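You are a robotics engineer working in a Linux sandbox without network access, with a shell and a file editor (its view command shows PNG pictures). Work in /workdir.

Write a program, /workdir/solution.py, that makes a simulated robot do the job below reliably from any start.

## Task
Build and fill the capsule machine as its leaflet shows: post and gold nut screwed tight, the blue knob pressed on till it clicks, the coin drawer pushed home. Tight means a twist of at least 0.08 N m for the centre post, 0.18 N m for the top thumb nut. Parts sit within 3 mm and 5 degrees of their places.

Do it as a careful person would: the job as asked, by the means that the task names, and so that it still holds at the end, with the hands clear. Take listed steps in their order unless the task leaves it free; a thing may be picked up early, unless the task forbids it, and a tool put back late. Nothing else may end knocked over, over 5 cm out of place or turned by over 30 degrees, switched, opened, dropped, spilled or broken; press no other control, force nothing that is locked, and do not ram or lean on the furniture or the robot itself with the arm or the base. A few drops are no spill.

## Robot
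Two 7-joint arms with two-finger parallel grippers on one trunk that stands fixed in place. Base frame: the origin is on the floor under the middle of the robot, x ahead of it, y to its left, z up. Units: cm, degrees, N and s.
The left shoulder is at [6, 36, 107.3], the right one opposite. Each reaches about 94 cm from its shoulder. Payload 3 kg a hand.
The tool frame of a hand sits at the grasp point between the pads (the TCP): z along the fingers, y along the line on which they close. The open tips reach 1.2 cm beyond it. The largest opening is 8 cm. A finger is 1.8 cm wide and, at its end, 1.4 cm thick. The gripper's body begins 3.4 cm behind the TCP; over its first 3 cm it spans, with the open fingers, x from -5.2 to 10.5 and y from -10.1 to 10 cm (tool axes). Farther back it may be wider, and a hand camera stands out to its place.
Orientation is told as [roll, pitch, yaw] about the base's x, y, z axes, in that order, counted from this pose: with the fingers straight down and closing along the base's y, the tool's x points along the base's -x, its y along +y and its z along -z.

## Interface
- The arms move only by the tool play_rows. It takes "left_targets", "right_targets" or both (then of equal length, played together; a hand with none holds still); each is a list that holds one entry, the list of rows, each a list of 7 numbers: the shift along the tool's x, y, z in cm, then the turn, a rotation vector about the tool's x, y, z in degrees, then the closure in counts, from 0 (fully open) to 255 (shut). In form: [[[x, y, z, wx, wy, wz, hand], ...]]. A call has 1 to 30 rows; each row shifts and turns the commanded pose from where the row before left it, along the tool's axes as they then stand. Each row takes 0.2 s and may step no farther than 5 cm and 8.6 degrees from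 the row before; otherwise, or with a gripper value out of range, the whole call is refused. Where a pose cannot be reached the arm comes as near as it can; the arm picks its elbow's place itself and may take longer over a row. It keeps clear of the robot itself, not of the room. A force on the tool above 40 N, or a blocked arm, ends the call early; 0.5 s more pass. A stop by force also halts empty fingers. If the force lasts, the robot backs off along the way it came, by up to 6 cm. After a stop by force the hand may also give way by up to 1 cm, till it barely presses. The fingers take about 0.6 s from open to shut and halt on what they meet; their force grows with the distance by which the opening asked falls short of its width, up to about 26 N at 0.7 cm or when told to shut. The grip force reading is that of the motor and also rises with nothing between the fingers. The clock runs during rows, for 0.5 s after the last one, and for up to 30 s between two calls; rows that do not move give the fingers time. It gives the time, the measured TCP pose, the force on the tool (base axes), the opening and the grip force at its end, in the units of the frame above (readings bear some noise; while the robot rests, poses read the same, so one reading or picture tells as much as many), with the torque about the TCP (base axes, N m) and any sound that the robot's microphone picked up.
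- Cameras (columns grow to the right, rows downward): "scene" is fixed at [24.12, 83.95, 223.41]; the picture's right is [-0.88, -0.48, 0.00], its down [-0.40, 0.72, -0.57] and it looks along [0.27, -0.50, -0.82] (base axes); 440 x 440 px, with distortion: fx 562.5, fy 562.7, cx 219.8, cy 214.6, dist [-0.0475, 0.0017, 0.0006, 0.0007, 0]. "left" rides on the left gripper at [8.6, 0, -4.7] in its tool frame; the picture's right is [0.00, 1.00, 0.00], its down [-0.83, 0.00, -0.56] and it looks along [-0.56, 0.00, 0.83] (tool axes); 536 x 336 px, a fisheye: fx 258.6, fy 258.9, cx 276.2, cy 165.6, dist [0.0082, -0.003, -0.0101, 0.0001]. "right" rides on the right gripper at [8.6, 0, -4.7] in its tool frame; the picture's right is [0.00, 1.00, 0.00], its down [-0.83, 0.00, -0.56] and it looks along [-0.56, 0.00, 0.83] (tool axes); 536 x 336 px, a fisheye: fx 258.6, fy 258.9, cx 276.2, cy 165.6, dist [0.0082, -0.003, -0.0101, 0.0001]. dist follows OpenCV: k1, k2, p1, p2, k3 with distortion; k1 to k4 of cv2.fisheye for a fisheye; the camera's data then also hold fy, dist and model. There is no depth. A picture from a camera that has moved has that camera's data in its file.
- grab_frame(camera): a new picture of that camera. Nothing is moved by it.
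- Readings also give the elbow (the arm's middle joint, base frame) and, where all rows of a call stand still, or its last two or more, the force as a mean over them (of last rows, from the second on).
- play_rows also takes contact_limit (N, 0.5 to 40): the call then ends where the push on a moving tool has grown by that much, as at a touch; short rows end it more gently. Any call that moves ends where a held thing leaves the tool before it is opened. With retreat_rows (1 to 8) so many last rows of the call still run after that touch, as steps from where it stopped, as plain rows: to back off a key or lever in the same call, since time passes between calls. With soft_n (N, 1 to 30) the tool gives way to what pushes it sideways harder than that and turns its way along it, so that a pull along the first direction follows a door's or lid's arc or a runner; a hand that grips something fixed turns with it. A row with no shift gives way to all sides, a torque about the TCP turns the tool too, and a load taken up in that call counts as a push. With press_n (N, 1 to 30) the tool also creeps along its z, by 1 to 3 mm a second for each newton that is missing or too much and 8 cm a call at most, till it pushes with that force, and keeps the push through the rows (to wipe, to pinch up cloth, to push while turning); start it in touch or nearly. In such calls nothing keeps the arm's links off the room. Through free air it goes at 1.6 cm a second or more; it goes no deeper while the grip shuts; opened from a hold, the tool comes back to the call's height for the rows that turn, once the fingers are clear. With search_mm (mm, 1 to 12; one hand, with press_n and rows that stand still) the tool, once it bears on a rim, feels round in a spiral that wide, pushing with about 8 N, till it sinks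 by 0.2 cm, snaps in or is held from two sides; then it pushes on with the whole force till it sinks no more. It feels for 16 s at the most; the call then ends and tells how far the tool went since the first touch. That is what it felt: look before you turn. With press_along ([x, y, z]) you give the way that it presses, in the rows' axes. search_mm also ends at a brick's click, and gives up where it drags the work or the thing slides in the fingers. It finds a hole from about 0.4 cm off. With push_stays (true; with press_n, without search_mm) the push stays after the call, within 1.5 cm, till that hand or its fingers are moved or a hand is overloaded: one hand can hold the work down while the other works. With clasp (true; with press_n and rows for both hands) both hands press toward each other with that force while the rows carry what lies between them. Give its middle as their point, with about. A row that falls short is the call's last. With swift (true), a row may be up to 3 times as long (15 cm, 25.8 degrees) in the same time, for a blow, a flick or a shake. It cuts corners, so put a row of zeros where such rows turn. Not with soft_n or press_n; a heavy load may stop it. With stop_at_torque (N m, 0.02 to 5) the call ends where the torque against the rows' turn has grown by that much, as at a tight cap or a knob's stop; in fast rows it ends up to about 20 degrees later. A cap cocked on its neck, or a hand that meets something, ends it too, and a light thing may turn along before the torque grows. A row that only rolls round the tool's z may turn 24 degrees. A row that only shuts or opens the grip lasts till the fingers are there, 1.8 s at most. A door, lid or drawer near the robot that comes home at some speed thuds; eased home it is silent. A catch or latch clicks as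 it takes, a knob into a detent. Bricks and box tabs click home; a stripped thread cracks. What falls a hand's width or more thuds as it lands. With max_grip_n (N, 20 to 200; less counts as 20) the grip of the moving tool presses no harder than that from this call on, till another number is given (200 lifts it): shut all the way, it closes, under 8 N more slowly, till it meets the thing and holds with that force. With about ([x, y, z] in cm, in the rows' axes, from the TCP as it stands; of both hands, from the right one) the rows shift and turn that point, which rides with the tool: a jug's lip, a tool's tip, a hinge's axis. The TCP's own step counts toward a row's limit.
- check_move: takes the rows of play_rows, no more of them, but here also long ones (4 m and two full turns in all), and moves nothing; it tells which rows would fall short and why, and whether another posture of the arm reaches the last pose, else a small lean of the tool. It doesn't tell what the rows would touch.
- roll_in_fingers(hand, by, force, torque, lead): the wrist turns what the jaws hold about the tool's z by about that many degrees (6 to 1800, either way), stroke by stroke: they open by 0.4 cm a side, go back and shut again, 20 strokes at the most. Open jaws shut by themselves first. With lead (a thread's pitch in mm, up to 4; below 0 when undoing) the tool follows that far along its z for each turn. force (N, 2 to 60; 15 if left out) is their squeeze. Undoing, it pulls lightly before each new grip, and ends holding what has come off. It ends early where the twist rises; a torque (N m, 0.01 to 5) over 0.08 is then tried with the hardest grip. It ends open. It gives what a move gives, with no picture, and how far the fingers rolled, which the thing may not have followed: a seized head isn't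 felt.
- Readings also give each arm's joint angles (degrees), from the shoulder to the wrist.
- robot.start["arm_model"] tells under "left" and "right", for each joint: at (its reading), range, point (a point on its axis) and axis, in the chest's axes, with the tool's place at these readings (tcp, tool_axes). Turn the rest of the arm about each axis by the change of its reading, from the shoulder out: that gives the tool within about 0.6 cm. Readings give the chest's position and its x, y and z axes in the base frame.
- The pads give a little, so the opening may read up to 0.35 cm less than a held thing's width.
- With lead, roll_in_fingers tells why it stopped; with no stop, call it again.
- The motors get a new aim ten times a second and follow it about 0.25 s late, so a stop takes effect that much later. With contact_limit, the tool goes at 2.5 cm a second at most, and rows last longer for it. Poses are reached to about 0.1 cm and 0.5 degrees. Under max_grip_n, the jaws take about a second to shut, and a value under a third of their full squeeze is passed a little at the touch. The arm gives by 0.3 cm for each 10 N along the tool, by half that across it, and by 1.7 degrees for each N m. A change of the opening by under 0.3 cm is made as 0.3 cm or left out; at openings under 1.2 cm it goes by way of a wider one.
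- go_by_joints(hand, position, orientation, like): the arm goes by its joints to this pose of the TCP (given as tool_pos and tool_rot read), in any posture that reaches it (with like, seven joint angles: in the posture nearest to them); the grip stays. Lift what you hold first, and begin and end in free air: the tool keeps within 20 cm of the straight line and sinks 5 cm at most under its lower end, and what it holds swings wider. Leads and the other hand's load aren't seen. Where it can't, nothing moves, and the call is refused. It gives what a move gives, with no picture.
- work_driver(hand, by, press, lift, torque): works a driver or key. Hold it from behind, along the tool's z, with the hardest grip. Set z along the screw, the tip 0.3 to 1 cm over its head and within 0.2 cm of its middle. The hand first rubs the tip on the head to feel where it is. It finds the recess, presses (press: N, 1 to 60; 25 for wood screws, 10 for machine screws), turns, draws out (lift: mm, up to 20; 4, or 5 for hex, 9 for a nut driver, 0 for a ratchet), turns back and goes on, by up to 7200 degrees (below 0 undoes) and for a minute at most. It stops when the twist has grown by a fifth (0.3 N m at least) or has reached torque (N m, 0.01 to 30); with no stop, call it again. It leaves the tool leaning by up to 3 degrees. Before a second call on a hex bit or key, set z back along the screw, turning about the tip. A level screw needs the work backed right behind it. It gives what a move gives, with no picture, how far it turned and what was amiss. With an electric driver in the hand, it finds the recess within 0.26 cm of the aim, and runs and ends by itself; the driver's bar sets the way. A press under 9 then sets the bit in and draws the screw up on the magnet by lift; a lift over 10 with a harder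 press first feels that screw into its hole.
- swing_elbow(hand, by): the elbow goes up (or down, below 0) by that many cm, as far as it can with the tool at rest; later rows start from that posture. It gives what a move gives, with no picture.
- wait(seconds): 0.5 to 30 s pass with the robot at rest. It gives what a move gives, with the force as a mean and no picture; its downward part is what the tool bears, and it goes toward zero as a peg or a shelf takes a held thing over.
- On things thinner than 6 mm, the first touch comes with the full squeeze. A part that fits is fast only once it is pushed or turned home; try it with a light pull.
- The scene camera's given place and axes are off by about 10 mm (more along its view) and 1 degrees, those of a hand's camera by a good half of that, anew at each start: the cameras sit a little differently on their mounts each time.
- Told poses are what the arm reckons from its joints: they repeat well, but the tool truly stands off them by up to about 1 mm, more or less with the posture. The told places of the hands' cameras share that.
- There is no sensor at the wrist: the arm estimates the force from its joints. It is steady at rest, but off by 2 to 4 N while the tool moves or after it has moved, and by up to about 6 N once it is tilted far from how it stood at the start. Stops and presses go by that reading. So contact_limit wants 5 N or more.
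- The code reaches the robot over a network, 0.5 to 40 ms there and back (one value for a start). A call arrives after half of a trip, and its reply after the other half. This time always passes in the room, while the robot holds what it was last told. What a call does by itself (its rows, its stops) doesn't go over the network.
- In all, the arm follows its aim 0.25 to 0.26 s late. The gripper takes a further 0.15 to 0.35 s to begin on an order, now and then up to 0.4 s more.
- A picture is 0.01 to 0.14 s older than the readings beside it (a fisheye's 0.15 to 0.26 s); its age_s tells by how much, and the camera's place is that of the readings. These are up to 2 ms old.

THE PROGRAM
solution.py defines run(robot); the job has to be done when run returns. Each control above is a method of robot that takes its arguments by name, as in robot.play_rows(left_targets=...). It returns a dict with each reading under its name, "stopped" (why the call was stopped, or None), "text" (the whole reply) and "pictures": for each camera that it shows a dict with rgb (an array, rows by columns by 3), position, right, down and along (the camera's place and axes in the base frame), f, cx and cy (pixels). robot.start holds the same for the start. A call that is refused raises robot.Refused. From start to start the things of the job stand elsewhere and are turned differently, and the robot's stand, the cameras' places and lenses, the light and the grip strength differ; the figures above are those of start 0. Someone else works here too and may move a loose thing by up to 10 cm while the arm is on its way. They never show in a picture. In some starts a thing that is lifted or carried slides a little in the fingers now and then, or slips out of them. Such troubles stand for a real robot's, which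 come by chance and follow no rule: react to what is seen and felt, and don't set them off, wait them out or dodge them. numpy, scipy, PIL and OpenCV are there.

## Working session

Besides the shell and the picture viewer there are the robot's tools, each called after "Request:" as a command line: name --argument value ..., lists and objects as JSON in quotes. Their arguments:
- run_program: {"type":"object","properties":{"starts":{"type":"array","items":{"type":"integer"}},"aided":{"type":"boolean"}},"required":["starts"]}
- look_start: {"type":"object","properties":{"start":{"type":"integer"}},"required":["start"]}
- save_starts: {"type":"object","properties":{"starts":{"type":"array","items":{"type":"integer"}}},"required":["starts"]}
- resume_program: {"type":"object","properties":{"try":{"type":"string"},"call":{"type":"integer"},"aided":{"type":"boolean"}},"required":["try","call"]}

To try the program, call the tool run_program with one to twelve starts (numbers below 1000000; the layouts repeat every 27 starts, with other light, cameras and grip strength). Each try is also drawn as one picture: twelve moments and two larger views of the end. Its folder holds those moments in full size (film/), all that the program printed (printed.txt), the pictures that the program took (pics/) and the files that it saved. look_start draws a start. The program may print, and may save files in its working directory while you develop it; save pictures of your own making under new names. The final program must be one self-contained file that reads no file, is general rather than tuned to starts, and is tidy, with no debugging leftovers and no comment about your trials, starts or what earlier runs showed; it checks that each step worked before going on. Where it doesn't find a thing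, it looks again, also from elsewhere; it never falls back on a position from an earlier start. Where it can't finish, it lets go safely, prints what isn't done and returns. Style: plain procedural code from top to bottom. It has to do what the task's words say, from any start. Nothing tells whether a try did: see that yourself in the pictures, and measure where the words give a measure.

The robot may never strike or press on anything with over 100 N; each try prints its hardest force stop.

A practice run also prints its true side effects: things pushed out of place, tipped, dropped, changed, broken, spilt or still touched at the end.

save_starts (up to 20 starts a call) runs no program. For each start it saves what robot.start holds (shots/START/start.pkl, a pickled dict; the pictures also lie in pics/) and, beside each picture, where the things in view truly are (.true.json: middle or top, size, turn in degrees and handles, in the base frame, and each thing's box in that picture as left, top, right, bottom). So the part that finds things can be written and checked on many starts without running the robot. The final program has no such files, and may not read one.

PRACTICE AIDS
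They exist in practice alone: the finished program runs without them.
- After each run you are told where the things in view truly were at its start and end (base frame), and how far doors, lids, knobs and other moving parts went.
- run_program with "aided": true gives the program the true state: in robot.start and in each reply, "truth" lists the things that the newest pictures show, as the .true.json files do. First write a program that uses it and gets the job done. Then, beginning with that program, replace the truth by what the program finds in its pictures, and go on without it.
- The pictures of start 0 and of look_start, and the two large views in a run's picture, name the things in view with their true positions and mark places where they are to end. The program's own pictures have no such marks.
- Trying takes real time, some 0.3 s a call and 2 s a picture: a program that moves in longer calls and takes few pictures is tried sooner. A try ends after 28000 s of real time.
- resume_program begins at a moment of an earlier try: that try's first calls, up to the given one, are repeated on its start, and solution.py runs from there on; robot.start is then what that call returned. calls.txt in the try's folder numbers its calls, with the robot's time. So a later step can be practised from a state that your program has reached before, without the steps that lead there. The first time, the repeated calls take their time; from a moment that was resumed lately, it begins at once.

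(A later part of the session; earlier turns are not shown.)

```bash
cd /workdir && cat src/50_motion.py src/60_table.py
```

```text
# ---------------------------------------------------------------- moving the hands

NOW = {}
HEARD = []
CLOSURE = {'left': 0, 'right': 0}
HELD = {}
THINGS = []
LOST = []


def call(robot, control, **arguments):
    NOW.update(getattr(robot, control)(**arguments))
    HEARD.extend(sound for sound in ('snap', 'click') if sound in NOW['text'].partition('heard:')[2])
    return NOW['stopped']


def check_time():
    if NOW['t'] > PATIENCE:
        raise Unfinished('it has taken too long')


def pose(hand):
    return tool_pose(hand, NOW)


def free_hands():
    return [hand for hand in SHOULDER if hand not in HELD]


def has_slipped(hand):
    return hand in HELD and NOW[hand + '_width'] < 0.5 * HELD[hand]['width']


def play(robot, hand, rows, **options):
    """Plays rows of shifts and turns; returns why they stopped early, if they did."""
    for i in range(0, len(rows), 30):
        targets = [[[*map(float, row), CLOSURE[hand]] for row in rows[i:i + 30]]]
        stopped = call(robot, 'play_rows', **{hand + '_targets': targets}, **options)
        if has_slipped(hand):
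            raise Setback('it slipped out of the fingers')
        if stopped or 'out of reach' in NOW['text']:
            return stopped
    return None


def set_opening(robot, hand, width):
    closure = int(round(255 * (1 - min(width, 8) / 8)))
    if closure != CLOSURE[hand]:
        CLOSURE[hand] = closure
        play(robot, hand, [np.zeros(6)])


def wrist_turn(hand, p, R):
    """How far the wrist is turned from the middle of its range."""
    return wrap(heading(R[:, 1]) - 90 - heading(p - SHOULDER[hand]) + (45 if hand == 'left' else -45))


def between(hand, start, goal, step, angle=8):
    """Poses on the straight way from one pose to another, turning the way that the wrist can."""
    (p0, R0), (p1, R1) = start, goal
    yaw = wrist_turn(hand, p1, R1) - wrist_turn(hand, p0, R0) + heading(p1 - SHOULDER[hand]) - heading(p0 - SHOULDER[hand])
    rest = turn_of(R0.T @ turn(-yaw * Z) @ R1)
    n = int(max(np.linalg.norm(p1 - p0) / step, np.hypot(yaw, np.linalg.norm(rest)) / angle)) + 1
    return [(p0 + s * (p1 - p0), turn(s * yaw * Z) @ R0 @ turn(s * rest)) for s in np.arange(1, n + 1) / n]


def rows_through(hand, corners, step, angle=8):
    rows, (p, R) = [], pose(hand)
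    for corner in corners:
        for q, Q in between(hand, (p, R), corner, step, angle):
            rows.append(np.r_[(q - p) @ R, turn_of(R.T @ Q)])
            p, R = q, Q
    return rows


def can_follow(robot, hand, corners):
    rows = [[*map(float, row), CLOSURE[hand]] for row in rows_through(hand, corners, 30, 45)]
    return 'every row is in reach' in robot.check_move(**{hand + '_targets': [rows[:30]]})['text']


def move(robot, hand, p, R=None, step=2.5, **options):
    return play(robot, hand, rows_through(hand, [(p, pose(hand)[1] if R is None else R)], step), **options)


def settle(robot, hand, p, R, within=0.12):
    """Goes to a pose close by, and takes out most of what is left between the hand and that pose."""
    for share in 1, 0.6, 0.6, 0.6:
        here, axes = pose(hand)
        if np.linalg.norm(here - p) < within and np.linalg.norm(turn_of(axes.T @ R)) < 0.8:
            return
        if move(robot, hand, here + (share if np.linalg.norm(here - p) < 0.25 else 1) * (p - here), R):
            break
    if np.linalg.norm(pose(hand)[0] - p) > 0.3 + within:
        raise Setback('the hand did not get to its place')


def rise(robot, hand, by):
    move(robot, hand, pose(hand)[0] + by * Z)


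def without(things, thing):
    return [t for t in things if t is not thing]


def obstacles(but=None):
    return np.vstack([surface(*without(THINGS, but)), *CLUTTER])


def clearance(hand, p, R, opening, points, load=None):
    """How near the hand, its wrist and what it holds come to the points, up to 4 cm."""
    points = points[(np.abs(points - p) < 32).all(1)]
    wrist = p - 20.7 * R[:, 2] + 8.8 * unit((SHOULDER[hand] - p) * (X + Y))
    gap = min(distance(points[np.linalg.norm(points - p + 6 * R[:, 2], axis=1) < 22], p, R, PALM),
              distance(points[np.linalg.norm(points - p, axis=1) < 11], p, R, fingers(opening)),
              distance(points[points[:, 2] > wrist[2] - 11], wrist, np.eye(3), [disc(7, -7, 7)]), 4)
    if load:
        load = placed(load, p, R)
        gap = min(gap, distance(points[np.linalg.norm(points - load['p'], axis=1) < 18], load['p'], load['R'], bulk(load)))
    return gap


def route(hand, start, goal, opening, load, points):
    """The corners of a way up, across and down that is just high enough to clear everything."""
    for z in np.arange(max(start[0][2], goal[0][2]), 112, 1.5):
        up, over = [(np.r_[p[:2], z], R) for p, R in (start, goal)]
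        if all(clearance(hand, p, R, opening, points, load) > 1.3 for p, R in between(hand, up, over, 2, 10)):
            break
    return [up, over, goal]


def unwind(robot, hand):
    """Takes an empty hand home by its joints, into the posture that the arm had at the start."""
    rise(robot, hand, max(0, TABLE + 27 - pose(hand)[0][2]))
    call(robot, 'go_by_joints', hand=hand, position=(SHOULDER[hand] + HOME).tolist(), orientation=[0, 0, 0],
         like=[float(angle) for angle in robot.start[hand + '_joint angles']])


def travel(robot, hand, p, R, within=0.3):
    """Goes to a pose over everything in between. An arm that has wound itself up first gets a fresh posture."""
    load, joints = HELD.get(hand), np.abs(NOW[hand + '_joint angles'])
    for again in False, True:
        if not load and (again or joints[0] > 90 or joints[2] > 120):
            unwind(robot, hand)
        up, over, goal = route(hand, pose(hand), (p, R), NOW[hand + '_width'], load, obstacles())
        if play(robot, hand, rows_through(hand, [up, up, over, over, goal], 3 if load else 4.5)):
            raise Setback('the hand met something on its way')
        if load or np.linalg.norm(pose(hand)[0] - p) < 1 + within:
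            break
    settle(robot, hand, p, R, within)


def park(robot, hand):
    if np.linalg.norm(pose(hand)[0] - SHOULDER[hand] - HOME) > 3:
        travel(robot, hand, SHOULDER[hand] + HOME, hand_axes(0, 0))


def make_room(robot, hand):
    park(robot, 'left' if hand == 'right' else 'right')


def look(robot, hand):
    call(robot, 'wait', seconds=0.5)
    return make_view(hand, robot.grab_frame(camera=hand)['pictures'][hand], NOW)


def stretch(hand, p, R):
    """How far the wrist has to be from the shoulder; the arm is straight at 72 cm."""
    arm = p - 20.7 * R[:, 2] - SHOULDER[hand]
    along = arm @ R[:, 2]
    return np.hypot(along, np.sqrt(arm @ arm - along ** 2) - 8.8)


def tip_drop(R):
    """How far the fingertips reach below the TCP."""
    return 1.2 * abs(R[2, 2]) + 0.9 * abs(R[2, 0])


def awkwardness(hand, p, R, opening, points, gripped):
    """The cost of gripping a thing near the limits of the arm or near other things; infinite if it won't do."""
    reach, twist = stretch(hand, p, R), abs(wrist_turn(hand, p, R))
    across = -p[1] * np.sign(SHOULDER[hand][1])
    gap = min(p[2] + R[2] @ middle - np.abs(R[2]) @ half - TABLE for middle, half, _ in PALM)
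    if reach > 71.6 or twist > 155 or across > 20 or gap < 0.25:
        return np.inf
    under_tips = (points[:, 2] < p[2] - tip_drop(R) - 0.05) & (np.abs(points - p) < 4.5).all(1)
    gap = min(gap, clearance(hand, p, R, opening, points[~under_tips]), distance(surface(gripped), p, R, PALM) + 0.4)
    if gap < 0.25:
        return np.inf
    return (6 * max(0, 1.3 - gap) ** 2 - 0.15 * gap + 0.15 * max(0, reach - 68) ** 2
            + 0.002 * max(0, twist - 120) ** 2 + 0.02 * across + 0.6 * abs(R[2, 0]))


# ---------------------------------------------------------------- keeping track of the table

LOOKOUTS = [{'right': [(80, -20), (64, -20)], 'left': [(80, 14), (78, 30), (64, 22)]},
            {'right': [(74, -27), (72, -6), (62, -4)], 'left': [(62, 8), (73, 20), (84, 25), (72, 36)]}]


def first(kind):
    return next(t for t in THINGS if t['kind'] == kind)


def all_but(thing=None):
    """Everything else that may show in a picture."""
    return without(THINGS, thing) + [placed(t, *pose(hand)) for hand, t in HELD.items() if t is not thing]


def view_from(robot, hand, p, R, within=0.3):
    make_room(robot, hand)
    travel(robot, hand, p, R, within)
    return look(robot, hand)


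def views_from_above(robot, hand, spots):
    """Views straight down, with the camera beyond the fingers."""
    places = [np.array([x, y, TABLE + (31 if hand in HELD else 22)]) for x, y in spots]
    return [view_from(robot, hand, p, hand_axes(heading(p - SHOULDER[hand]) + 180, -35), 3) for p in places]


def seek(thing, views, others):
    """Where the views show things like this one. One that fell may lie on its side, or on the machine."""
    kind = thing['kind']
    if not thing['fell'] or kind not in SEATS:
        return find_all(kind, views, others, thing['parts'])
    found = find_all(kind, views, others) if kind in ('post', 'tube') else []
    if not found and kind != 'tube':
        found = find_fallen(kind, views, others)
    if not found:
        fits = [fit_fallen({**on_machine(seat), 'p': on_machine(seat)['p'] + above * Z}, views, others)
                for seat in free_seats(kind) for above in (0, 0.7)]
        found = sorted((t for t in fits if t['support'] > 0.6), key=lambda t: -t['support'])[:1]
    return found


def take_stock(views):
    """Finds lost things in the views. The nut looks like a capsule's cup, but for its stronger colour."""
    for kinds in ['base'], ['lid'], ['wheel'], ['drawer'], ['knob'], ['holder'], ['post'], ['capsule', 'nut'], ['tube']:
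        wanted = [t for kind in kinds for t in LOST if t['kind'] == kind]
        others = all_but()
        found = seek(wanted[0], views, others)[:len(wanted)] if wanted else []
        if len(found) == len(wanted):
            if len(found) > 1:
                found.sort(key=lambda t: colour_strength(views, t, others))
            for thing, seen in zip(wanted, found):
                thing.update(p=seen['p'], R=seen['R'], fell=lean(seen) > 10 or seen['p'][2] > TABLE + 1)
                LOST[:] = without(LOST, thing)
                THINGS.append(thing)


def look_around(robot):
    """Looks the table over from more and more places, till nothing is lost."""
    for i, spots in enumerate(LOOKOUTS[::-1] * 2):
        for thing in LOST:
            thing['fell'] = thing['fell'] or i > 1 and len(LOST) < 3
        if LOST:
            take_stock([view for hand in spots for view in views_from_above(robot, hand, spots[hand])])
    if LOST:
        raise Unfinished("can't find the " + ', '.join(t['kind'] for t in LOST))


def look_for_fallen(robot, hand, thing):
    """Seeks a part that the hand has dropped or left askew, first from a few places over where it was."""
    THINGS[:] = without(THINGS, thing)
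    LOST.append({**thing, 'fell': True})
    rise(robot, hand, max(0, TABLE + 20 - pose(hand)[0][2]))
    set_opening(robot, hand, 8)
    x, y = np.clip(thing['p'][:2], [68, -20], [84, 30])
    take_stock(views_from_above(robot, hand, [(x, y - 6), (x, y + 6), (x - 7, y)]))
    look_around(robot)


def spot_base(views):
    """Roughly where the base is, as the best of single views shows it."""
    found = [t for view in views for t in find_all('base', [view], [])]
    return max(found, key=lambda t: t['match'] + t['support'], default=None)


def views_of_base(robot, hand, base):
    views, shoulder = [], SHOULDER[hand]
    middle = base['p'] + base['R'] @ [-2, 0, 4]
    for yaw, tilt, away in (0, 20, 28), (75, 0, 24), (0, 0, 23), (-75, 0, 24), (-150, -35, 24):
        R = hand_axes(heading(middle - shoulder) + np.sign(shoulder[1]) * yaw, tilt)
        p = middle - R @ (LENS + away * LENS_AXES[:, 2])
        out = (p - shoulder) * (X + Y)
        p += max(0, TABLE + 18 - p[2]) * Z - max(0, np.linalg.norm(out) - 76) * unit(out)
        views.append(view_from(robot, hand, p, R))
    return views


def calibrate_hand(robot, hand, base):
    """Measures a hand's camera against the base; returns the base and that camera's views of the table."""
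    for spots in LOOKOUTS * 2:
        base = base or spot_base(views_from_above(robot, hand, spots[hand]))
        if not base:
            continue
        MOUNT[hand] = np.zeros(6)
        views = views_of_base(robot, hand, base)
        front, back = spot_base(views[2:3]), spot_base(views[4:])
        base = back and {**back, 'p': (back['p'] + (front or back)['p']) / 2}
        if base and (fitted := calibrate(base, views))['support'] > 0.6:
            views += views_from_above(robot, hand, LOOKOUTS[0][hand])
            base = calibrate(fitted, views, (5, 3, 2, 1.5, 1.5, 1.5))
            LEVEL[hand] = TABLE - base['p'][2]
            for item in [base, *views]:
                item['p'] = item['p'] + LEVEL[hand] * Z
            return base, views
    raise Unfinished("can't find the base")


def survey(robot):
    THINGS.clear()
    LOST.clear()
    base = spot_base([make_view(hand, robot.start['pictures'][hand], robot.start) for hand in SHOULDER])
    base, right = calibrate_hand(robot, 'right', base)
    base, left = calibrate_hand(robot, 'left', base)
    THINGS.append(base)
    LOST.extend(new_thing(kind, ZERO) for kind in [*SHAPES, 'capsule', 'capsule', 'capsule'] if kind != 'base')
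    take_stock(right[4:] + left[4:])
    look_around(robot)
    map_table(right + left, THINGS)


def refit(view, thing):
    """A thing as the view shows it near its known place, with how well its colour matches there."""
    others = all_but(thing)
    fitted = {**fit(thing, [view], others, reaches=(8, 6, 4, 2.5, 1.5, 1.5)), 'match': 0.85}
    if thing['kind'] == 'tube':
        contrast = rim_contrast(view, fitted, others)
        if len(contrast) > 45:
            fitted['match'] = fitted['support'] = np.median(contrast.mean(1)) / 4.5
    elif thing['kind'] != 'post' and not thing['fell']:
        counts = colour_counts(view, fitted, open_pixels(view, others)) + 30
        fitted['match'] = counts[0] / counts[1]
    return fitted


def lose(thing):
    THINGS[:] = without(THINGS, thing)
    LOST.append(thing)


def locate(robot, view, target):
    """Corrects the target's place by a view, and seeks whatever has left its place near it.

    Returns False if anything has been moved, so that the plan no longer holds."""
    before = target['p']
    for thing in [t for t in THINGS if np.linalg.norm(t['p'] - before) < 20]:
        fitted = refit(view, thing)
        if thing is target:
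            gone = fitted['match'] + fitted['support'] < (1 if fitted['support'] > 0.4 else 1.26)
            thing['fell'] = thing['fell'] or gone and fitted['match'] > 0.86
        else:
            gone = fitted['support'] < 0.3 and fitted['match'] < 0.45
        if gone:
            lose(thing)
        elif thing is target:
            thing.update(p=fitted['p'], R=fitted['R'])
    if not LOST:
        return np.linalg.norm(target['p'] - before) < 0.8
    if not any(thing['fell'] for thing in LOST):
        take_stock([view])
    if LOST:
        rise(robot, view['hand'], max(0, TABLE + 25 - view['p'][2]))
        take_stock([look(robot, view['hand']), view])
        look_around(robot)
    return False
```

```bash
cd /workdir && cat src/70_handling.py
```

```text
# ---------------------------------------------------------------- taking parts and seating them

# The width that the jaws read on a part, the TCP's height on it, and the least height of the fingertips.
GRIPS = {'base': (1.19, 7.75, 0), 'wheel': (2.18, 0, 1.35), 'capsule': (2.64, 2.45, 1.0), 'post': (0.55, 8.1, 0),
         'tube': (0.32, 6.6, 0), 'lid': (2.49, 3.55, 2.1), 'nut': (2.9, 0, 0.15), 'knob': (3.08, 0, 0.15),
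         'drawer': (1.13, 0, 0.15)}
# A part's places on the machine, how far off them it is looked at on its way in, and how far short of them
# it may seem to be when it is in: about half of what it is short when it stands on a rim.
SEATS = {'wheel': ([(0, 0, 6.0)], 5 * Z, 0.45), 'capsule': ([(x, y, 6.4) for x, y in POCKETS], 3.8 * Z, 0.4),
         'post': ([(0, 0, 8.85)], 2 * Z, 0.35), 'tube': ([(0, 0, 6.0)], 13 * Z, 0.3),
         'lid': ([(0, 0, 12.45)], 6.5 * Z, 0.35), 'nut': ([(0, 0, 17.0)], 1.8 * Z, 0.22),
         'knob': ([(*PIN, 4.02)], 3.5 * Z, 0.45), 'drawer': ([(-10.42, -3.29, 0.36)], 7 * Z - 5.7 * X, 0.15)}
TILTS = (0, 10, -10, 20, -20, -30, -40, -45)
# The parts that may tip over, each with its grips then: the axis along which the jaws close, the width, the point.
SMALL = {'capsule': [(Y, 2.64, 1.3 * Z), (Z, 3.4, 1.75 * Z)], 'post': [(Y, 1.55, 3 * Z)],
         'nut': [(Y, 2.9, 0.9 * Z), (Z, 1.7, 0.9 * Z)], 'knob': [(Y, 3.08, 0.9 * Z), (Z, 1.7, 0.9 * Z)],
         'drawer': [(Y, 1.13, 0.9 * Z - 2.7 * X), (Y, 3.98, 0.9 * Z + 1.2 * X)]}
PITCHES = {'capsule': [0, 10, 20, 30, 90], 'post': [90], 'nut': [0, 20, 40, 90, 100, 110, 180],
           'knob': [0, 20, 40, 90, 100, 110, 180], 'drawer': [0, 20, 40, 90, 100, 180]}


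def holds(kind):
    """Every way to hold a part, each as the part in the tool's frame."""
    width, height, floor = GRIPS[kind]
    for yaw in (0, 180) if kind == 'drawer' else range(0, max(SHAPES[kind]['period'], 1), 15):
        for R in (hand_axes(yaw, tilt) for tilt in TILTS):
            walls = [side * 5.65 * R[:, 1] - 0.28 * R[:, 2] * (X + Y) for side in (1, -1)]
            for off in {'tube': walls, 'drawer': [-3 * X]}.get(kind, [ZERO]):
                p = off + max(height, floor + tip_drop(R)) * Z
                yield {**relative(new_thing(kind, ZERO), p, R), 'width': width}


def tipped_holds(thing):
    """Every way to hold a part that has tipped over, with the jaws closing along one of its level axes."""
    floor = surface(thing)[:, 2].min()
    for axis, width, middle in SMALL[thing['kind']]:
        p, across = thing['p'] + thing['R'] @ middle, thing['R'] @ axis
        for yaw in heading(across) + np.array([90, -90]) if abs(across[2]) < 0.3 else []:
            for R in (hand_axes(yaw, tilt) for tilt in (-50, -45, -35, -20, 0, 10, 20, 25, 35, 45)):
                yield {**relative(thing, np.r_[p[:2], max(p[2], floor + 0.15 + tip_drop(R))], R), 'width': width}


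def is_tipped(thing):
    return thing['kind'] in SMALL and lean(thing) > 10


def holding(hold, thing, above=0):
    """The hand's pose that holds a thing in this way, so high above its place."""
    R = thing['R'] @ hold['R'].T
    return thing['p'] - R @ hold['p'] + above * Z, R


def alike(thing):
    """The thing in every turn about its own axis that makes no difference."""
    period = 360 if is_tipped(thing) and lean(thing) < 170 else SHAPES[thing['kind']]['period'] or 15
    return [{**thing, 'R': thing['R'] @ turn(yaw * Z)} for yaw in range(0, 360, period)]


def ranked(hand, hold, places, room, points):
    """The places at which a hand can have a thing so held, with that much room between it and the open jaws."""
    costs = [awkwardness(hand, *holding(hold, t), hold['width'] + room, points, t) for t in places]
    return [(costs[i], places[i]) for i in np.argsort(costs) if costs[i] < np.inf]


def on_machine(seat):
    base = first('base')
    return placed(seat, base['p'], base['R'])


def free_seats(kind):
    taken = [part['p'] for part in first('base')['parts'] if part['kind'] == kind]
    return [new_thing(kind, p) for p in SEATS[kind][0] if all(np.linalg.norm(q - p) > 1 for q in taken)]


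def way_to(hand, start, goal, above):
    """A rough path by which to ask whether the arm can get from one pose down to another."""
    z = max(start[0][2], goal[0][2] + above)
    return [(np.r_[start[0][:2], z], start[1]), (np.r_[goal[0][:2], z], goal[1]), goal]


def grip_options(thing, goals):
    """Ways to take a thing and put it at one of the goals, the best first. In a tight corner the jaws open
    less, or they stand off to one side of a squat thing and sweep it to their middle as they shut."""
    points, options = obstacles(thing), []
    ways = [(hand, hold, ends) for hand in free_hands()
            for hold in (tipped_holds(thing) if is_tipped(thing) else holds(thing['kind']))
            if (ends := ranked(hand, hold, goals, 0.8, points)[:2])]
    squat = thing['kind'] in ('nut', 'knob') and not 10 < lean(thing) < 170
    for room, sweep in [(2.0, 0), (1.0, 0)] + [(4.8, 1.9), (4.8, -1.9)] * squat:
        for hand, hold, ends in ways:
            grip = {**hold, 'p': hold['p'] + sweep * Y, 'sweep': sweep, 'room': room}
            options += [(a + b + abs(room - 2) / 2, hand, grip, pick, holding(hold, end))
                        for a, pick in ranked(hand, grip, alike(thing), room, points)[:4] for b, end in ends]
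        options.sort(key=lambda option: option[0])
        if options and options[0][0] < 1.5:
            break
    return options


def plan_grip(robot, thing, goals):
    """The hand and the grip of the best of those ways that the arm can follow."""
    for _, hand, grip, pick, goal in grip_options(thing, goals)[:60]:
        make_room(robot, hand)
        start = holding(grip, pick)
        if can_follow(robot, hand, way_to(hand, pose(hand), start, 7) + way_to(hand, start, goal, 7)):
            thing['R'] = pick['R']
            return hand, grip
    return None


def reach_down(robot, hand, p, R):
    """Lowers open jaws round a thing."""
    settle(robot, hand, p + 3.5 * Z, R)
    if move(robot, hand, p, R, step=0.5, contact_limit=8) and pose(hand)[0][2] > p[2] + 0.25:
        raise Setback('the open fingers met something')
    settle(robot, hand, p, R)


def shut_on(robot, hand, width, thing):
    """Shuts the jaws on a part of that width. If they don't find it, the thing has to be sought again."""
    set_opening(robot, hand, 0)
    if abs(NOW[hand + '_width'] - width) > 0.25:
        set_opening(robot, hand, max(width, NOW[hand + '_width']) + 1)
        lose(thing)
        raise Setback('the fingers did not close on it as they should')


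def take(robot, thing, hand, grip):
    """Grips a thing where it stands. Returns False if things have been moved, so that a new plan is needed."""
    set_opening(robot, hand, grip['width'] + grip['room'])
    if not locate(robot, view_from(robot, hand, *holding(grip, thing, 7)), thing):
        return False
    reach_down(robot, hand, *holding(grip, thing))
    shut_on(robot, hand, grip['width'], thing)
    THINGS[:] = without(THINGS, thing)
    p, R = pose(hand)
    held = HELD[hand] = {**relative(thing, p, R), 'width': NOW[hand + '_width']}
    held['p'][1] = grip['p'][1] - grip['sweep']
    seen = fit(placed(held, p, R), [look(robot, hand)], all_but(held), shifts(0.06, X, Y, Z), (4, 2.5, 1.5, 1.5))
    held['seems off'] = relative(seen, p, R)['p'] - held['p']
    return True


def let_go(robot, hand, above=5):
    """Opens the jaws just enough and lifts them away; returns the thing as it was left."""
    held = HELD.pop(hand)
    thing = placed(held, *pose(hand))
    set_opening(robot, hand, held['width'] + 0.8)
    rise(robot, hand, above)
    return thing


def set_down(robot, hand):
    """Leaves what the hand holds on the table."""
    thing = let_go(robot, hand)
    if is_tipped(thing):
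        return look_for_fallen(robot, hand, thing)
    THINGS.append({**thing, 'p': np.r_[thing['p'][:2], TABLE], 'R': turn(heading(thing['R'][:, 0]) * Z), 'fell': False})
    locate(robot, look(robot, hand), THINGS[-1])


def free_spots(thing):
    """For each pitch at which a thing may be let go, from upright on: the thing at clear places for either hand.
    From the first few it drops on to its underside; from the others it has to be turned further."""
    points = obstacles(thing)
    points = points[points[:, 2] < TABLE + 3, :2]
    spots = [np.array([x, y, TABLE]) for x in range(62, 78, 2) for y in range(-26, 28, 2)]
    spots.sort(key=lambda p: 0.05 * np.linalg.norm(p - [70, np.copysign(18, p[1]), TABLE])
               - min(np.linalg.norm(points - p[:2], axis=1).min(), 11)
               - 0.008 * np.sum(np.linalg.norm(FREE_TOP[0] - p[:2], axis=1) < 9))
    spots = [next(p for p in spots if p[1] * side > 0) for side in (1, -1)]
    pitches = PITCHES.get(thing['kind'], [0]) if is_tipped(thing) else [0]
    return [[resting(thing['kind'], p, yaw, pitch) for p in spots for yaw in range(0, 360, 15)] for pitch in pitches]


def stand_aside(robot, hand):
    """Puts what the hand holds at a clear place on the table, as upright as the hand can."""
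    held, points = HELD[hand], obstacles()
    make_room(robot, hand)
    for spots in free_spots(placed(held, *pose(hand))):
        for _, spot in ranked(hand, held, spots, 0.8, points)[:12]:
            if can_follow(robot, hand, way_to(hand, pose(hand), holding(held, spot), 3)):
                travel(robot, hand, *holding(held, spot, 3))
                check_hold(look(robot, hand))
                touch_down(robot, hand, surface(placed(held, *pose(hand)))[:, 2].min() - TABLE)
                return set_down(robot, hand)
    raise Setback('there is no place to put it down')


def start_over(robot, hand, why):
    """Puts the part down, so that the next try begins with a fresh grip."""
    stand_aside(robot, hand)
    raise Setback(why)


def fetch(robot, kind):
    """Returns a hand that holds the part. One that has tipped over, or that can't be taken where it stands in a
    way that lets it be seated, is first stood elsewhere; the post would not stand, and is seated as it comes."""
    for _ in range(9):
        check_time()
        for hand in HELD:
            if HELD[hand]['kind'] == kind:
                return hand
        seats = [t for seat in free_seats(kind) for t in alike(on_machine(seat))]
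        things = sorted((t for t in THINGS if t['kind'] == kind), key=lambda t: (not t['fell'], t['p'][0]))
        ready = [t for t in things if kind == 'post' or not is_tipped(t) and t['fell'] == things[0]['fell']]
        thing, plan = next(((t, plan) for t in ready if (plan := plan_grip(robot, t, seats))), (things[0], None))
        if plan:
            take(robot, thing, *plan)
            continue
        plan = next((plan for spots in free_spots(thing) if (plan := plan_grip(robot, thing, spots))), None)
        if not plan:
            lose(thing)
            raise Setback(f"can't get at the {kind}")
        if take(robot, thing, *plan):
            stand_aside(robot, plan[0])
    raise Setback('it was never where it had been seen')


def check_hold(view):
    """Compares the hold with how it looked at first; corrects it and returns False if the part has slid."""
    held, (p, R) = HELD[view['hand']], pose(view['hand'])
    thing = placed({**held, 'p': held['p'] + held['seems off']}, p, R)
    fits = [fit({**thing, 'p': thing['p'] - drop * Z}, [view], all_but(held), shifts(0.1, Z) + shifts(0.02, X, Y), (2.5, 1.5, 1.5))
            for drop in (0, 0.2, 0.4, 0.6, 0.8, -0.2, -0.4)]
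    best = max(fits, key=lambda t: t['support'] + 0.15 * (t is fits[0]))
    slide = best['p'][2] - thing['p'][2]
    if abs(slide) < 0.12 or best['support'] < 0.5:
        return True
    held['p'] = held['p'] + slide * R[2]
    return False


def has_swung(view):
    """Whether the drawer, which is held by its end, hangs down from the fingers; if so, corrects the hold."""
    held, (p, R) = HELD[view['hand']], pose(view['hand'])
    thing, free = placed(held, p, R), open_pixels(view, [])
    swings = [shifted(thing, np.r_[-drop * Z, pitch * thing['R'][:, 1]], p)
              for pitch in (0, *range(28, 110, 4)) for drop in (0, 0.4, 0.8, 1.2)]
    best = max(swings, key=lambda t: colour_match([view], t, [free]) + 0.2 * (lean(t) < 14))
    if lean(best) < 14:
        return False
    held.update(relative(best, p, R))
    return True


def bring_over_seat(robot, hand):
    """Carries the part to just off its seat, by what the camera shows of both; returns that seat."""
    kind, base = HELD[hand]['kind'], first('base')
    off = SEATS[kind][1]
    places = [t for seat in free_seats(kind) for t in alike(on_machine(seat))]
    now = wrist_turn(hand, *pose(hand))
    options = ranked(hand, HELD[hand], places, 0.8, obstacles())
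    options.sort(key=lambda o: o[0] + 0.002 * abs(wrist_turn(hand, *holding(HELD[hand], o[1])) - now))
    make_room(robot, hand)
    for _, place in options[:20]:
        if can_follow(robot, hand, way_to(hand, pose(hand), holding(HELD[hand], place), off[2])):
            break
    else:
        start_over(robot, hand, "the hand can't take it to its seat")
    seat = relative(place, base['p'], base['R'])
    stop = {**seat, 'p': seat['p'] + off}
    view = view_from(robot, hand, *holding(HELD[hand], on_machine(stop)))
    if kind == 'drawer' and has_swung(view):
        start_over(robot, hand, 'it swung down in the fingers')
    check_hold(view)
    if not locate(robot, view, base):
        raise Setback('things have been moved')
    settle(robot, hand, *holding(HELD[hand], on_machine(stop)), 0.06)
    return seat


def press(robot, hand, force, way=-Z, **options):
    return play(robot, hand, [np.zeros(6)] * 5, press_n=force, press_along=(way @ pose(hand)[1]).tolist(), **options)


def short_of(hand, seat):
    """From the held part to its seat."""
    return on_machine(seat)['p'] - placed(HELD[hand], *pose(hand))['p']


def check_machine(view, motions):
    """Makes sure that the machine still stands where it stood."""
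    base = first('base')
    fitted = fit(base, [view], all_but(base), motions, (4, 2.5, 1.5))
    return fitted['support'] > 0.3 or fitted['seen'] < 40


def touch_down(robot, hand, depth):
    """Lowers the hand by about that much, till what it holds bears on something."""
    z = pose(hand)[0][2] - depth
    for beyond, step in (0.2, 0.4), (1.0, 0.15):
        if move(robot, hand, np.r_[pose(hand)[0][:2], z - beyond], step=step, contact_limit=6):
            return
    raise Setback('there was nothing to bear it')


def lower(robot, hand, seat):
    """Lowers the held part on to its seat, and feels for the way in where it meets a rim."""
    slack = SEATS[seat['kind']][2]
    for _ in range(3):
        touch_down(robot, hand, -short_of(hand, seat)[2])
        view = look(robot, hand)
        if not check_machine(view, shifts(0.2, X, Y) + shifts(0.03, Z)):
            raise Setback('the machine has been moved')
        if abs(short_of(hand, seat)[2]) > slack and check_hold(view) and short_of(hand, seat)[2] < 0:
            press(robot, hand, 6, search_mm=3)
        if np.linalg.norm(short_of(hand, seat)[:2]) > 0.55:
            break
        if -slack < short_of(hand, seat)[2] < 0.5:
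            return
    rise(robot, hand, SEATS[seat['kind']][1][2])
    start_over(robot, hand, 'it would not go down on to its seat')


def sits(view, seat):
    """Whether the view shows a part on that seat."""
    base = first('base')
    fitted = fit({**base, 'parts': base['parts'] + [seat]}, [view], all_but(base))
    if fitted['support'] > 0.6:
        base.update(p=fitted['p'], R=fitted['R'])
    part = fit(on_machine(seat), [view], all_but(), shifts(0.1, X, Y) + shifts(0.03, Z), (4, 2.5, 1.5, 1.5))
    return part['support'] > 0.45 and np.linalg.norm(part['p'] - on_machine(seat)['p']) < 0.45


def leave_seated(robot, hand, seat):
    """Lets the part go, and returns a view that shows it on its seat."""
    part = let_go(robot, hand)
    for _ in range(2):
        view = look(robot, hand)
        if sits(view, seat):
            first('base')['parts'].append(seat)
            return view
        rise(robot, hand, 4)
    look_for_fallen(robot, hand, part)
    raise Setback('it does not sit where it should')


def seat_part(robot, kind):
    hand = fetch(robot, kind)
    seat = bring_over_seat(robot, hand)
    lower(robot, hand, seat)
    leave_seated(robot, hand, seat)
```

```bash
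cd /workdir && cat src/80_steps.py; cat dev/hooks.py
```

```text
# ---------------------------------------------------------------- the steps

def seated(kind):
    return next((part for part in first('base')['parts'] if part['kind'] == kind), None)


def place_cost(base, shift, points):
    """How badly the base would stand: out of the arms' reach, in the way to the nut, or close to other things."""
    p, nut = base['p'] + shift, first('nut')['p']
    right, left, far = (np.linalg.norm((q - SHOULDER[hand])[:2]) for q, hand in ((p, 'right'), (p, 'left'), (nut, 'left')))
    to_nut, gap = (distance(q, p, base['R'], bulk(base)) for q in (nut[None], points))
    return (2 * max(0, right - 78) + 0.5 * max(0, left - 83) + max(0, np.clip(5 + 1.2 * (far - 82), 6, 11.5) - to_nut)
            + 10 * max(0, 1.3 - gap) + 0.3 * np.linalg.norm(shift) + 2 * max(0, 69 - p[0]))


def draw_base_near(robot):
    """Moves the base by a few cm if the arms need that to work on it and behind it."""
    for _ in range(4):
        base = first('base')
        points = obstacles(base)
        points = points[np.linalg.norm(points - base['p'], axis=1) < 24]
        shift = min((r * turn(a * Z) @ X for r in range(8) for a in range(0, 360, 15)), key=lambda s: place_cost(base, s, points))
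        if place_cost(base, shift, points) > place_cost(base, ZERO, points) - 1:
            return
        plan = plan_grip(robot, base, [{**base, 'p': base['p'] + shift}])
        if not plan:
            return
        if take(robot, base, *plan):
            hand = plan[0]
            p, R = pose(hand)
            rise(robot, hand, 0.6)
            move(robot, hand, p + shift + 0.6 * Z, R, step=0.5)
            move(robot, hand, p + shift, R, step=0.3)
            set_down(robot, hand)


def seat_wheel(robot):
    draw_base_near(robot)
    seat_part(robot, 'wheel')


def wheel_askew(view):
    """By how much the wheel's pockets are turned from standing square to the base."""
    base, wheel = first('base'), seated('wheel')
    rest = {**base, 'parts': without(base['parts'], wheel)}
    fitted = fit(on_machine(wheel), [view], [rest], turns(4, Z) + shifts(0.05, X, Y))
    return wrap(heading(fitted['R'][:, 0]) - heading(base['R'][:, 0]), 90) if fitted['support'] > 0.45 else 0


def seat_capsule(robot):
    """Puts a capsule in a pocket. If that has turned the wheel, it turns the wheel back by this capsule."""
    hand = fetch(robot, 'capsule')
    seat = bring_over_seat(robot, hand)
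    lower(robot, hand, seat)
    (p, R), width = pose(hand), HELD[hand]['width']
    view = leave_seated(robot, hand, seat)
    for _ in range(3):
        askew, axle = wheel_askew(view), first('base')['p']
        if abs(askew) < 2.2:
            return
        move(robot, hand, p, R, step=0.5, contact_limit=8)
        set_opening(robot, hand, 0)
        p = axle + turn(-(askew + np.sign(askew)) * Z) @ (p - axle)
        move(robot, hand, p, R, step=0.1)
        set_opening(robot, hand, width + 0.8)
        rise(robot, hand, 5)
        view = look(robot, hand)


def grip_on_axle(robot, kind, width, height, tilts, sweep):
    """Brings open jaws round the post or the nut, with room to turn them clockwise by sweep. Returns the hand."""
    for _ in range(5):
        base, part, options = first('base'), seated(kind), []
        rest = {**base, 'parts': [t for t in base['parts'] if t['kind'] not in (kind, 'post')]}
        points = np.vstack([obstacles(base), surface(rest)])
        for hand in SHOULDER:
            for tilt in tilts:
                hold = relative(new_thing(kind, ZERO), height * Z, hand_axes(0, tilt))
                for place in alike(on_machine(part)):
                    start = holding(hold, place)
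                    poses = [start, (start[0], turn(-sweep * Z) @ start[1])]
                    cost = sum(awkwardness(hand, p, R, width + 1.5, points, place) for p, R in poses)
                    options.append((cost + 0.002 * abs(wrist_turn(hand, *start) - wrist_turn(hand, *pose(hand))), hand, poses))
        for cost, hand, poses in sorted(options, key=lambda option: option[0])[:30]:
            make_room(robot, hand)
            if cost < np.inf and can_follow(robot, hand, way_to(hand, pose(hand), poses[0], 7) + poses[1:]):
                break
        else:
            raise Setback('no hand can get at it')
        p, R = poses[0]
        set_opening(robot, hand, width + 1.5)
        if locate(robot, view_from(robot, hand, p + 4 * Z, R), base):
            reach_down(robot, hand, np.r_[base['p'][:2], p[2]], R)
            return hand
    raise Setback('the machine would not stay in its place')


def spin_down(robot, hand, most, force, torque):
    """Screws what is between the jaws down; returns whether it took up that torque."""
    rolled, tight = 0, False
    for _ in range(10):
        stopped = call(robot, 'roll_in_fingers', hand=hand, by=min(most - rolled, 1800), force=force, torque=torque, lead=1)
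        CLOSURE[hand] = int(255 * (1 - NOW[hand + '_width'] / 8))
        rolled += NOW['fingers rolled']
        tight = 'torque asked for' in (stopped or '')
        if stopped or rolled > most - 10:
            break
    rise(robot, hand, 4)
    return tight


def twist_on_hand(robot, hand):
    readings = []
    for _ in range(3):
        call(robot, 'wait', seconds=0.5)
        readings.append(NOW[hand + '_moment'][2])
    return np.mean(readings)


def spin_post(robot):
    spin_down(robot, grip_on_axle(robot, 'post', 0.55, 7.15, [0], 0), 1400, 15, 0.05)
    seated('post')['p'][2] = 8.55


def tighten_post(robot):
    """The post's thin end slips in the jaws, so the last turn is given on its sleeve. It is tight when the
    heavy base begins to turn along, or when the sleeve keeps slipping under a firm twist."""
    GRIPS['base'] = (1.55, 11.8, 0)
    draw_base_near(robot)
    hand = grip_on_axle(robot, 'post', 1.55, 3.25, [-40, -45], 30)
    base, (p, R), firm = first('base'), pose(hand), 0
    for _ in range(16):
        shut_on(robot, hand, 1.55, base)
        before = refit(look(robot, hand), base)['R'][:, 0]
        for _ in range(5):
            play(robot, hand, [np.r_[ZERO, -3 * pose(hand)[1][2]]] * 2)
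            fitted = refit(look(robot, hand), base)
            along = wrap(heading(before) - heading(fitted['R'][:, 0]))
            if along > 1.5:
                break
        base.update(p=fitted['p'], R=fitted['R'])
        loaded = twist_on_hand(robot, hand)
        set_opening(robot, hand, 2.6)
        firm = firm + 1 if loaded - twist_on_hand(robot, hand) > 0.1 else 0
        if along > 1.5 or firm == 2:
            return rise(robot, hand, 8)
        move(robot, hand, np.r_[base['p'][:2], p[2]], R)
    raise Setback('it does not get tight')


def screw_nut(robot):
    nut = seated('nut')
    for torque in 0.28, 0.28, 0.22:
        hand = grip_on_axle(robot, 'nut', 2.9, 1.2, [0], 0)
        tight = spin_down(robot, hand, 2700, 60, torque)
        view = look(robot, hand)
        locate(robot, view, first('base'))
        others = [t for t in with_parts(all_but()) if t['kind'] != 'nut']
        fits = [fit(on_machine(new_thing('nut', z * Z)), [view], [{**t, 'parts': []} for t in others], shifts(0.3, Z)) for z in (16.4, 17)]
        nut['p'] = (max(fits, key=lambda t: t['support'])['p'][2] - TABLE) * Z
        if tight and nut['p'][2] < 16.7:
            return
    raise Setback('it does not get tight')


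def press_till_click(robot, hand):
    for force in 13, 18, 22, 26, 30:
        if not HEARD:
            press(robot, hand, force)
    call(robot, 'wait', seconds=0.5)


def press_knob(robot):
    """Presses the knob on as it is held, and, if that brings no click, again with the fingertips."""
    hand = fetch(robot, 'knob')
    seat = bring_over_seat(robot, hand)
    HEARD.clear()
    lower(robot, hand, seat)
    p, R = pose(hand)
    press_till_click(robot, hand)
    if HEARD:
        let_go(robot, hand)
        first('base')['parts'].append(seat)
        return
    leave_seated(robot, hand, seat)
    set_opening(robot, hand, 0)
    for _ in range(2):
        if not HEARD:
            move(robot, hand, p + Z, R, step=0.4, contact_limit=6)
            press_till_click(robot, hand)
            rise(robot, hand, 3)
    if not HEARD:
        raise Unfinished('the knob does not click')


def push_drawer(robot):
    """Slides the drawer in till it meets its stop; on the way it makes sure that it isn't shoving the machine."""
    hand = fetch(robot, 'drawer')
    seat, way = free_seats('drawer')[0], first('base')['R'][:, 0]
    front, partway = ({**seat, 'p': seat['p'] - back * X} for back in (5.7, 3.6))
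    if np.linalg.norm(np.cross(short_of(hand, seat), way)) > 0.5 or short_of(hand, seat) @ way > 4.8:
        bring_over_seat(robot, hand)
        stopped = move(robot, hand, *holding(HELD[hand], on_machine(front), 0.4), step=0.5, contact_limit=8)
        view = look(robot, hand)
        if has_swung(view) or stopped:
            rise(robot, hand, 2)
            start_over(robot, hand, 'it could not be brought in front of its slot')
        check_hold(view)
        settle(robot, hand, *holding(HELD[hand], on_machine(front), 0.1), 0.06)
        move(robot, hand, *holding(HELD[hand], on_machine(partway), 0.1), step=0.3, contact_limit=9)
    way = first('base')['R'][:, 0]
    if check_machine(look(robot, hand), shifts(0.1, way) + shifts(0.03, Y, Z)):
        for limit in 7, 10:
            move(robot, hand, pose(hand)[0] + (short_of(hand, seat) @ way + 0.35) * way, step=0.3, contact_limit=limit)
            if short_of(hand, seat) @ way < -0.1:
                break
        if short_of(hand, seat) @ way < SEATS['drawer'][2]:
            leave_seated(robot, hand, seat)
            return
    move(robot, hand, *holding(HELD[hand], on_machine(front), 0.1), step=0.4)
    start_over(robot, hand, 'it would not go into its slot')


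def recover(robot):
    """Gets the hands clear after a setback, and finds what has been lost."""
    dropped = {hand: placed(HELD.pop(hand), *pose(hand)) for hand in SHOULDER if has_slipped(hand)}
    for hand in SHOULDER:
        if hand not in HELD:
            set_opening(robot, hand, max(NOW[hand + '_width'], 1.5))
        if pose(hand)[0][2] < TABLE + 22:
            rise(robot, hand, min(12, TABLE + 24 - pose(hand)[0][2]))
            if LOST:
                take_stock([look(robot, hand)])
    for hand, part in dropped.items():
        look_for_fallen(robot, hand, part)
    look_around(robot)


def attempt(robot, step, *arguments):
    for tries in range(8):
        check_time()
        try:
            if tries:
                recover(robot)
            return step(robot, *arguments)
        except (Setback, robot.Refused) as setback:
            reason = setback
    raise Unfinished(reason)


def withdraw(robot):
    """Puts down whatever is still held, and takes the hands clear."""
    for hand in SHOULDER:
        try:
            if hand in HELD and not has_slipped(hand):
                stand_aside(robot, hand)
            HELD.pop(hand, None)
            set_opening(robot, hand, max(NOW[hand + '_width'], 1.5))
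            park(robot, hand)
        except (Setback, Unfinished, robot.Refused) as trouble:
            print(f'The {hand} hand could not be taken clear: {trouble}')


STEPS = [('look the table over', survey), ('put the wheel on the axle', seat_wheel),
         *[(f'put in capsule {n}', seat_capsule) for n in (1, 2, 3, 4)],
         ('put the post on the stud', seat_part, 'post'), ('screw the post down', spin_post),
         ('tighten the post', tighten_post), ('put the tube in', seat_part, 'tube'),
         ('put the lid on', seat_part, 'lid'), ('put the nut on', seat_part, 'nut'), ('screw the nut tight', screw_nut),
         ('press the knob on', press_knob), ('push the drawer home', push_drawer)]


def run(robot):
    NOW.update(robot.start)
    for i, (_, step, *arguments) in enumerate(STEPS):
        try:
            attempt(robot, step, *arguments)
        except Unfinished as reason:
            print(f'Stopped: {reason}. Not done: ' + ', '.join(name for name, *_ in STEPS[i:]))
            break
    else:
        print('The machine is built and filled.')
    withdraw(robot)


# ================================================================ DEV HOOKS
import pickle, copy, time, traceback
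np.set_printoptions(precision=2, suppress=True, linewidth=200)
_LOG = open('log.txt', 'w'); _N = [0]; _CALLS = [0]; _TRUTH = {}; _DEPTH = [0]
_KIND = {'capsule machine base': 'base', 'capsule wheel': 'wheel', 'ring capsule': 'capsule', 'hopper tube': 'tube', 'hopper lid': 'lid', 'coin drawer': 'drawer', 'centre post': 'post', 'top thumb nut': 'nut', 'turn knob': 'knob', 'post holder': 'holder'}
_MID = {'base': (-3.15, 0, 4.78), 'wheel': (0, 0, 1.25), 'capsule': (0, 0, 1.73), 'tube': (0, 0, 3.6), 'lid': (0, 0, 1.95), 'drawer': (0, 0, 0.92), 'post': (0, 0, 4.45), 'nut': (0, 0, 0.9), 'knob': (0, 0, 0.9), 'holder': (0, 0, 1)}
def _log(*a):
    print('%6.1f #%d' % (NOW.get('t', 0), _CALLS[0]), *a, file=_LOG, flush=True)
def _err(t):
    c = [u for u in _TRUTH.get('l') or [] if _KIND.get(u['name']) == t['kind']]
    if not c: return ''
    mid = t['p'] + t['R'] @ _MID[t['kind']]
    u = min(c, key=lambda u: np.linalg.norm(mid - u['centre'])); per = SHAPES[t['kind']]['period']
    return 'err %s%s%s' % (mid - u['centre'], ' dyaw %.0f' % wrap(heading(t['R'][:, 0]) - u['yaw'] - 90, per) if per else '', ' tilt %.0f/%s' % (lean(t), u['tilt']) if u['tilt'] or lean(t) > 0.7 else '')
def _state():
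    return copy.deepcopy(dict(MOUNT=MOUNT, LEVEL=LEVEL, BALANCE=BALANCE, CLOSURE=CLOSURE, HELD=HELD, THINGS=THINGS, LOST=LOST))
class _Robot:
    def __init__(s, r): s.r = r; s.start = r.start; s.Refused = r.Refused
    def __getattr__(s, name):
        def f(**k):
            _CALLS[0] += 1
            try: r = getattr(s.r, name)(**k)
            except s.Refused as e: _log('!! refused', name, str(e)[:200]); raise
            if name == 'grab_frame':
                _TRUTH['l'] = r.get('truth'); h = k['camera']; pic = dict(r['pictures'][h]); _N[0] += 1
                pic['rgb'] = cv2.imencode('.png', pic['rgb'])[1]
                pickle.dump((h, pic, {a: b for a, b in NOW.items() if a != 'pictures'}, r.get('truth'), _state()), open('v%03d.pkl' % _N[0], 'wb'))
                _log('   look', _N[0], h, pose(h)[0], *(['held', _err(placed(HELD[h], *pose(h)))] if h in HELD else []))
            elif name == 'check_move':
                if 'every row is in reach' not in r['text']: _log('   check', r['text'][:200].replace('\n', ' | '))
            elif name != 'wait':
                h = k.get('hand') or ('left' if 'left_targets' in k else 'right')
                extra = [l[:110] for l in r['text'].split('\n') if not l.startswith(('t:', 'left_', 'right_', 'chest', 'stops so')) and 'joints allow' not in l]
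                opts = {a: b for a, b in k.items() if 'targets' not in a and a not in ('hand', 'press_along')}
                if extra or opts or _TRUTH.get('verbose'): _log('   ', name[:4], h, opts, r[h + '_tool_pos'], 'F', r[h + '_ft_force'], 'M', r[h + '_moment'], 'w', r[h + '_width'], *extra)
            return r
        return f
def _wrap(name, show=None, before=None):
    g = globals().get(name)
    if not g: return
    def f(*a, **k):
        if before: before(*a, **k)
        t0 = time.process_time()
        try:
            r = g(*a, **k)
        except (Setback, Unfinished) as e:
            if not getattr(e, 'told', 0): _log('!!', type(e).__name__, 'in', name, e); e.told = 1
            raise
        if show: show(r, *a, cpu=time.process_time() - t0)
        return r
    globals()[name] = f
def _step(name):
    def b(*a, **k):
        _log('==', name, *[x for x in a[1:] if isinstance(x, (str, int, float))])
        pickle.dump({**_state(), 'CLUTTER': CLUTTER}, open('state%d.pkl' % _CALLS[0], 'wb'))
    _wrap(name, before=b)
for _n in 'survey draw_base_near seat_part seat_capsule spin_post tighten_post screw_nut press_knob push_drawer look_around recover withdraw stand_aside'.split(): _step(_n)
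_wrap('calibrate', lambda r, b, v, *a, cpu: _log('  calib', v[0]['hand'], '%.2f' % r['support'], _err(r), MOUNT[v[0]['hand']]))
_wrap('take_stock', lambda r, v, cpu: _log('  stock cpu %.1f' % cpu, 'LOST', [t['kind'] for t in LOST], [(t['kind'], t['p'][:2].round(1).tolist()) for t in THINGS]))
_wrap('refit', lambda r, v, t, cpu: _log('     refit', t['kind'], 'sup %.2f seen %d match %.2f' % (r['support'], r['seen'], r['match']), 'moved', r['p'] - t['p'], _err(r)) if t is _TRUTH.get('target') or r['match'] < 0.5 or t['kind'] == 'tube' else 0)
_wrap('locate', lambda r, *a, cpu: r or _log('  !locate False'), lambda robot, v, t: _TRUTH.update(target=t))
def _plan(r, robot, t, g, cpu):
    if not r: return _log('  !plan none', t['kind'], t['p'])
    p, R = holding(r[1], t)
    _log('  plan', t['kind'], t['p'], r[0], 'yaw %.0f tilt %.0f room %.1f cpu %.1f' % (wrap(heading(R[:, 1]) - 90), np.degrees(np.arcsin(-R[2, 0])), r[1]['room'], cpu))
_wrap('plan_grip', _plan)
_wrap('take', lambda r, robot, t, h, *a, cpu: r and _log('  held w %.2f' % NOW[h + '_width'], 'seems', HELD[h]['seems off'], 'sup %.2f/%d' % _TRUTH['fit'], _err(placed(HELD[h], *pose(h)))))
_wrap('check_hold', lambda r, v, cpu: r or _log('  !slid', _err(placed(HELD[v['hand']], *pose(v['hand'])))))
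_wrap('bring_over_seat', lambda r, robot, h, cpu: _log('  over seat', r['p'], 'yaw %.0f' % wrap(heading(pose(h)[1][:, 1]) - 90)))
_wrap('lower', lambda r, robot, h, s, *a, cpu: _log('  lowered; short', short_of(h, s)))
def _left(r, robot, h, seat, cpu):
    b = [u for u in _TRUTH.get('l') or [] if 'base' in u['name']]
    _log('  seated', seat['kind'], _err(on_machine(seat)), '| base', _err(first('base')))
_wrap('leave_seated', _left)
_wrap('twist_on_hand', lambda r, robot, h, cpu: _log('    twist %.3f' % r, 'yaw %.1f' % wrap(heading(pose(h)[1][:, 1]) - 90), 'w', NOW[h + '_width'], 'F', NOW[h + '_ft_force']))
_wrap('tighten_post', lambda r, robot, cpu: _log('  tight; base', _err(first('base'))))
_wrap('screw_nut', lambda r, robot, cpu: _log('  nut at', seated('nut')['p'], _err(on_machine(seated('nut')))))
_wrap('sits', lambda r, v, s, cpu: r or _log('  !sits not', _err(on_machine(s))))
_wrap('fit', lambda r, *a, cpu: _TRUTH.update(fit=(r['support'], r['seen'])))
_wrap('wheel_askew', lambda r, v, cpu: _log('  askew %.1f sup %.2f' % (r, _TRUTH['fit'][0])))
_wrap('check_machine', lambda r, *a, cpu: _log('  machine' if r else '  !machine', 'sup %.2f/%d' % _TRUTH['fit']))
for _n in 'touch_down travel settle play grip_on_axle spin_down fetch reach_down shut_on attempt'.split(): _wrap(_n)
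_run = run
STEPS[:] = [(n, globals()[f.__name__], *a) for n, f, *a in STEPS]
def run(robot):
    try:
        if 'RESUME' in globals():
            NOW.update(robot.start); st = pickle.load(open(RESUME, 'rb'))
            for k, v in st.items():
                if isinstance(v, dict): globals()[k].update(v)
                else: globals()[k][:] = v
            resumed(_Robot(robot))
        else:
            _run(_Robot(robot))
        _log('END')
    except Exception:
        _log('CRASH', traceback.format_exc()[-900:])
import random
_RND = random.Random()
def _drop(robot, hand):
    _log('  ~~ DROP', HELD[hand]['kind'], placed(HELD[hand], *pose(hand))['p'], 'lean %.0f' % lean(placed(HELD[hand], *pose(hand))))
    c = int(255 * (1 - (HELD[hand]['width'] + 1.0) / 8))
    call(robot, 'play_rows', **{hand + '_targets': [[[0, 0, 0, 0, 0, 0, c]] * 6]})
    call(robot, 'play_rows', **{hand + '_targets': [[[0, 0, 0, 0, 0, 0, 255]]]})
    NOW[hand + '_width'] = 0.0
def _true(kind):
    return [(u['centre'], u['yaw'], u['tilt']) for u in _TRUTH.get('l') or [] if _KIND.get(u['name']) == kind]
_wrap('seek', lambda r, t, v, o, cpu: t['fell'] and _log('  seek', t['kind'], len(v), 'cpu %.1f' % cpu, [(f['p'], round(lean(f)), round(f.get('match', 0), 2), round(f['support'], 2), _err(f)) for f in r] or _true(t['kind'])))
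```

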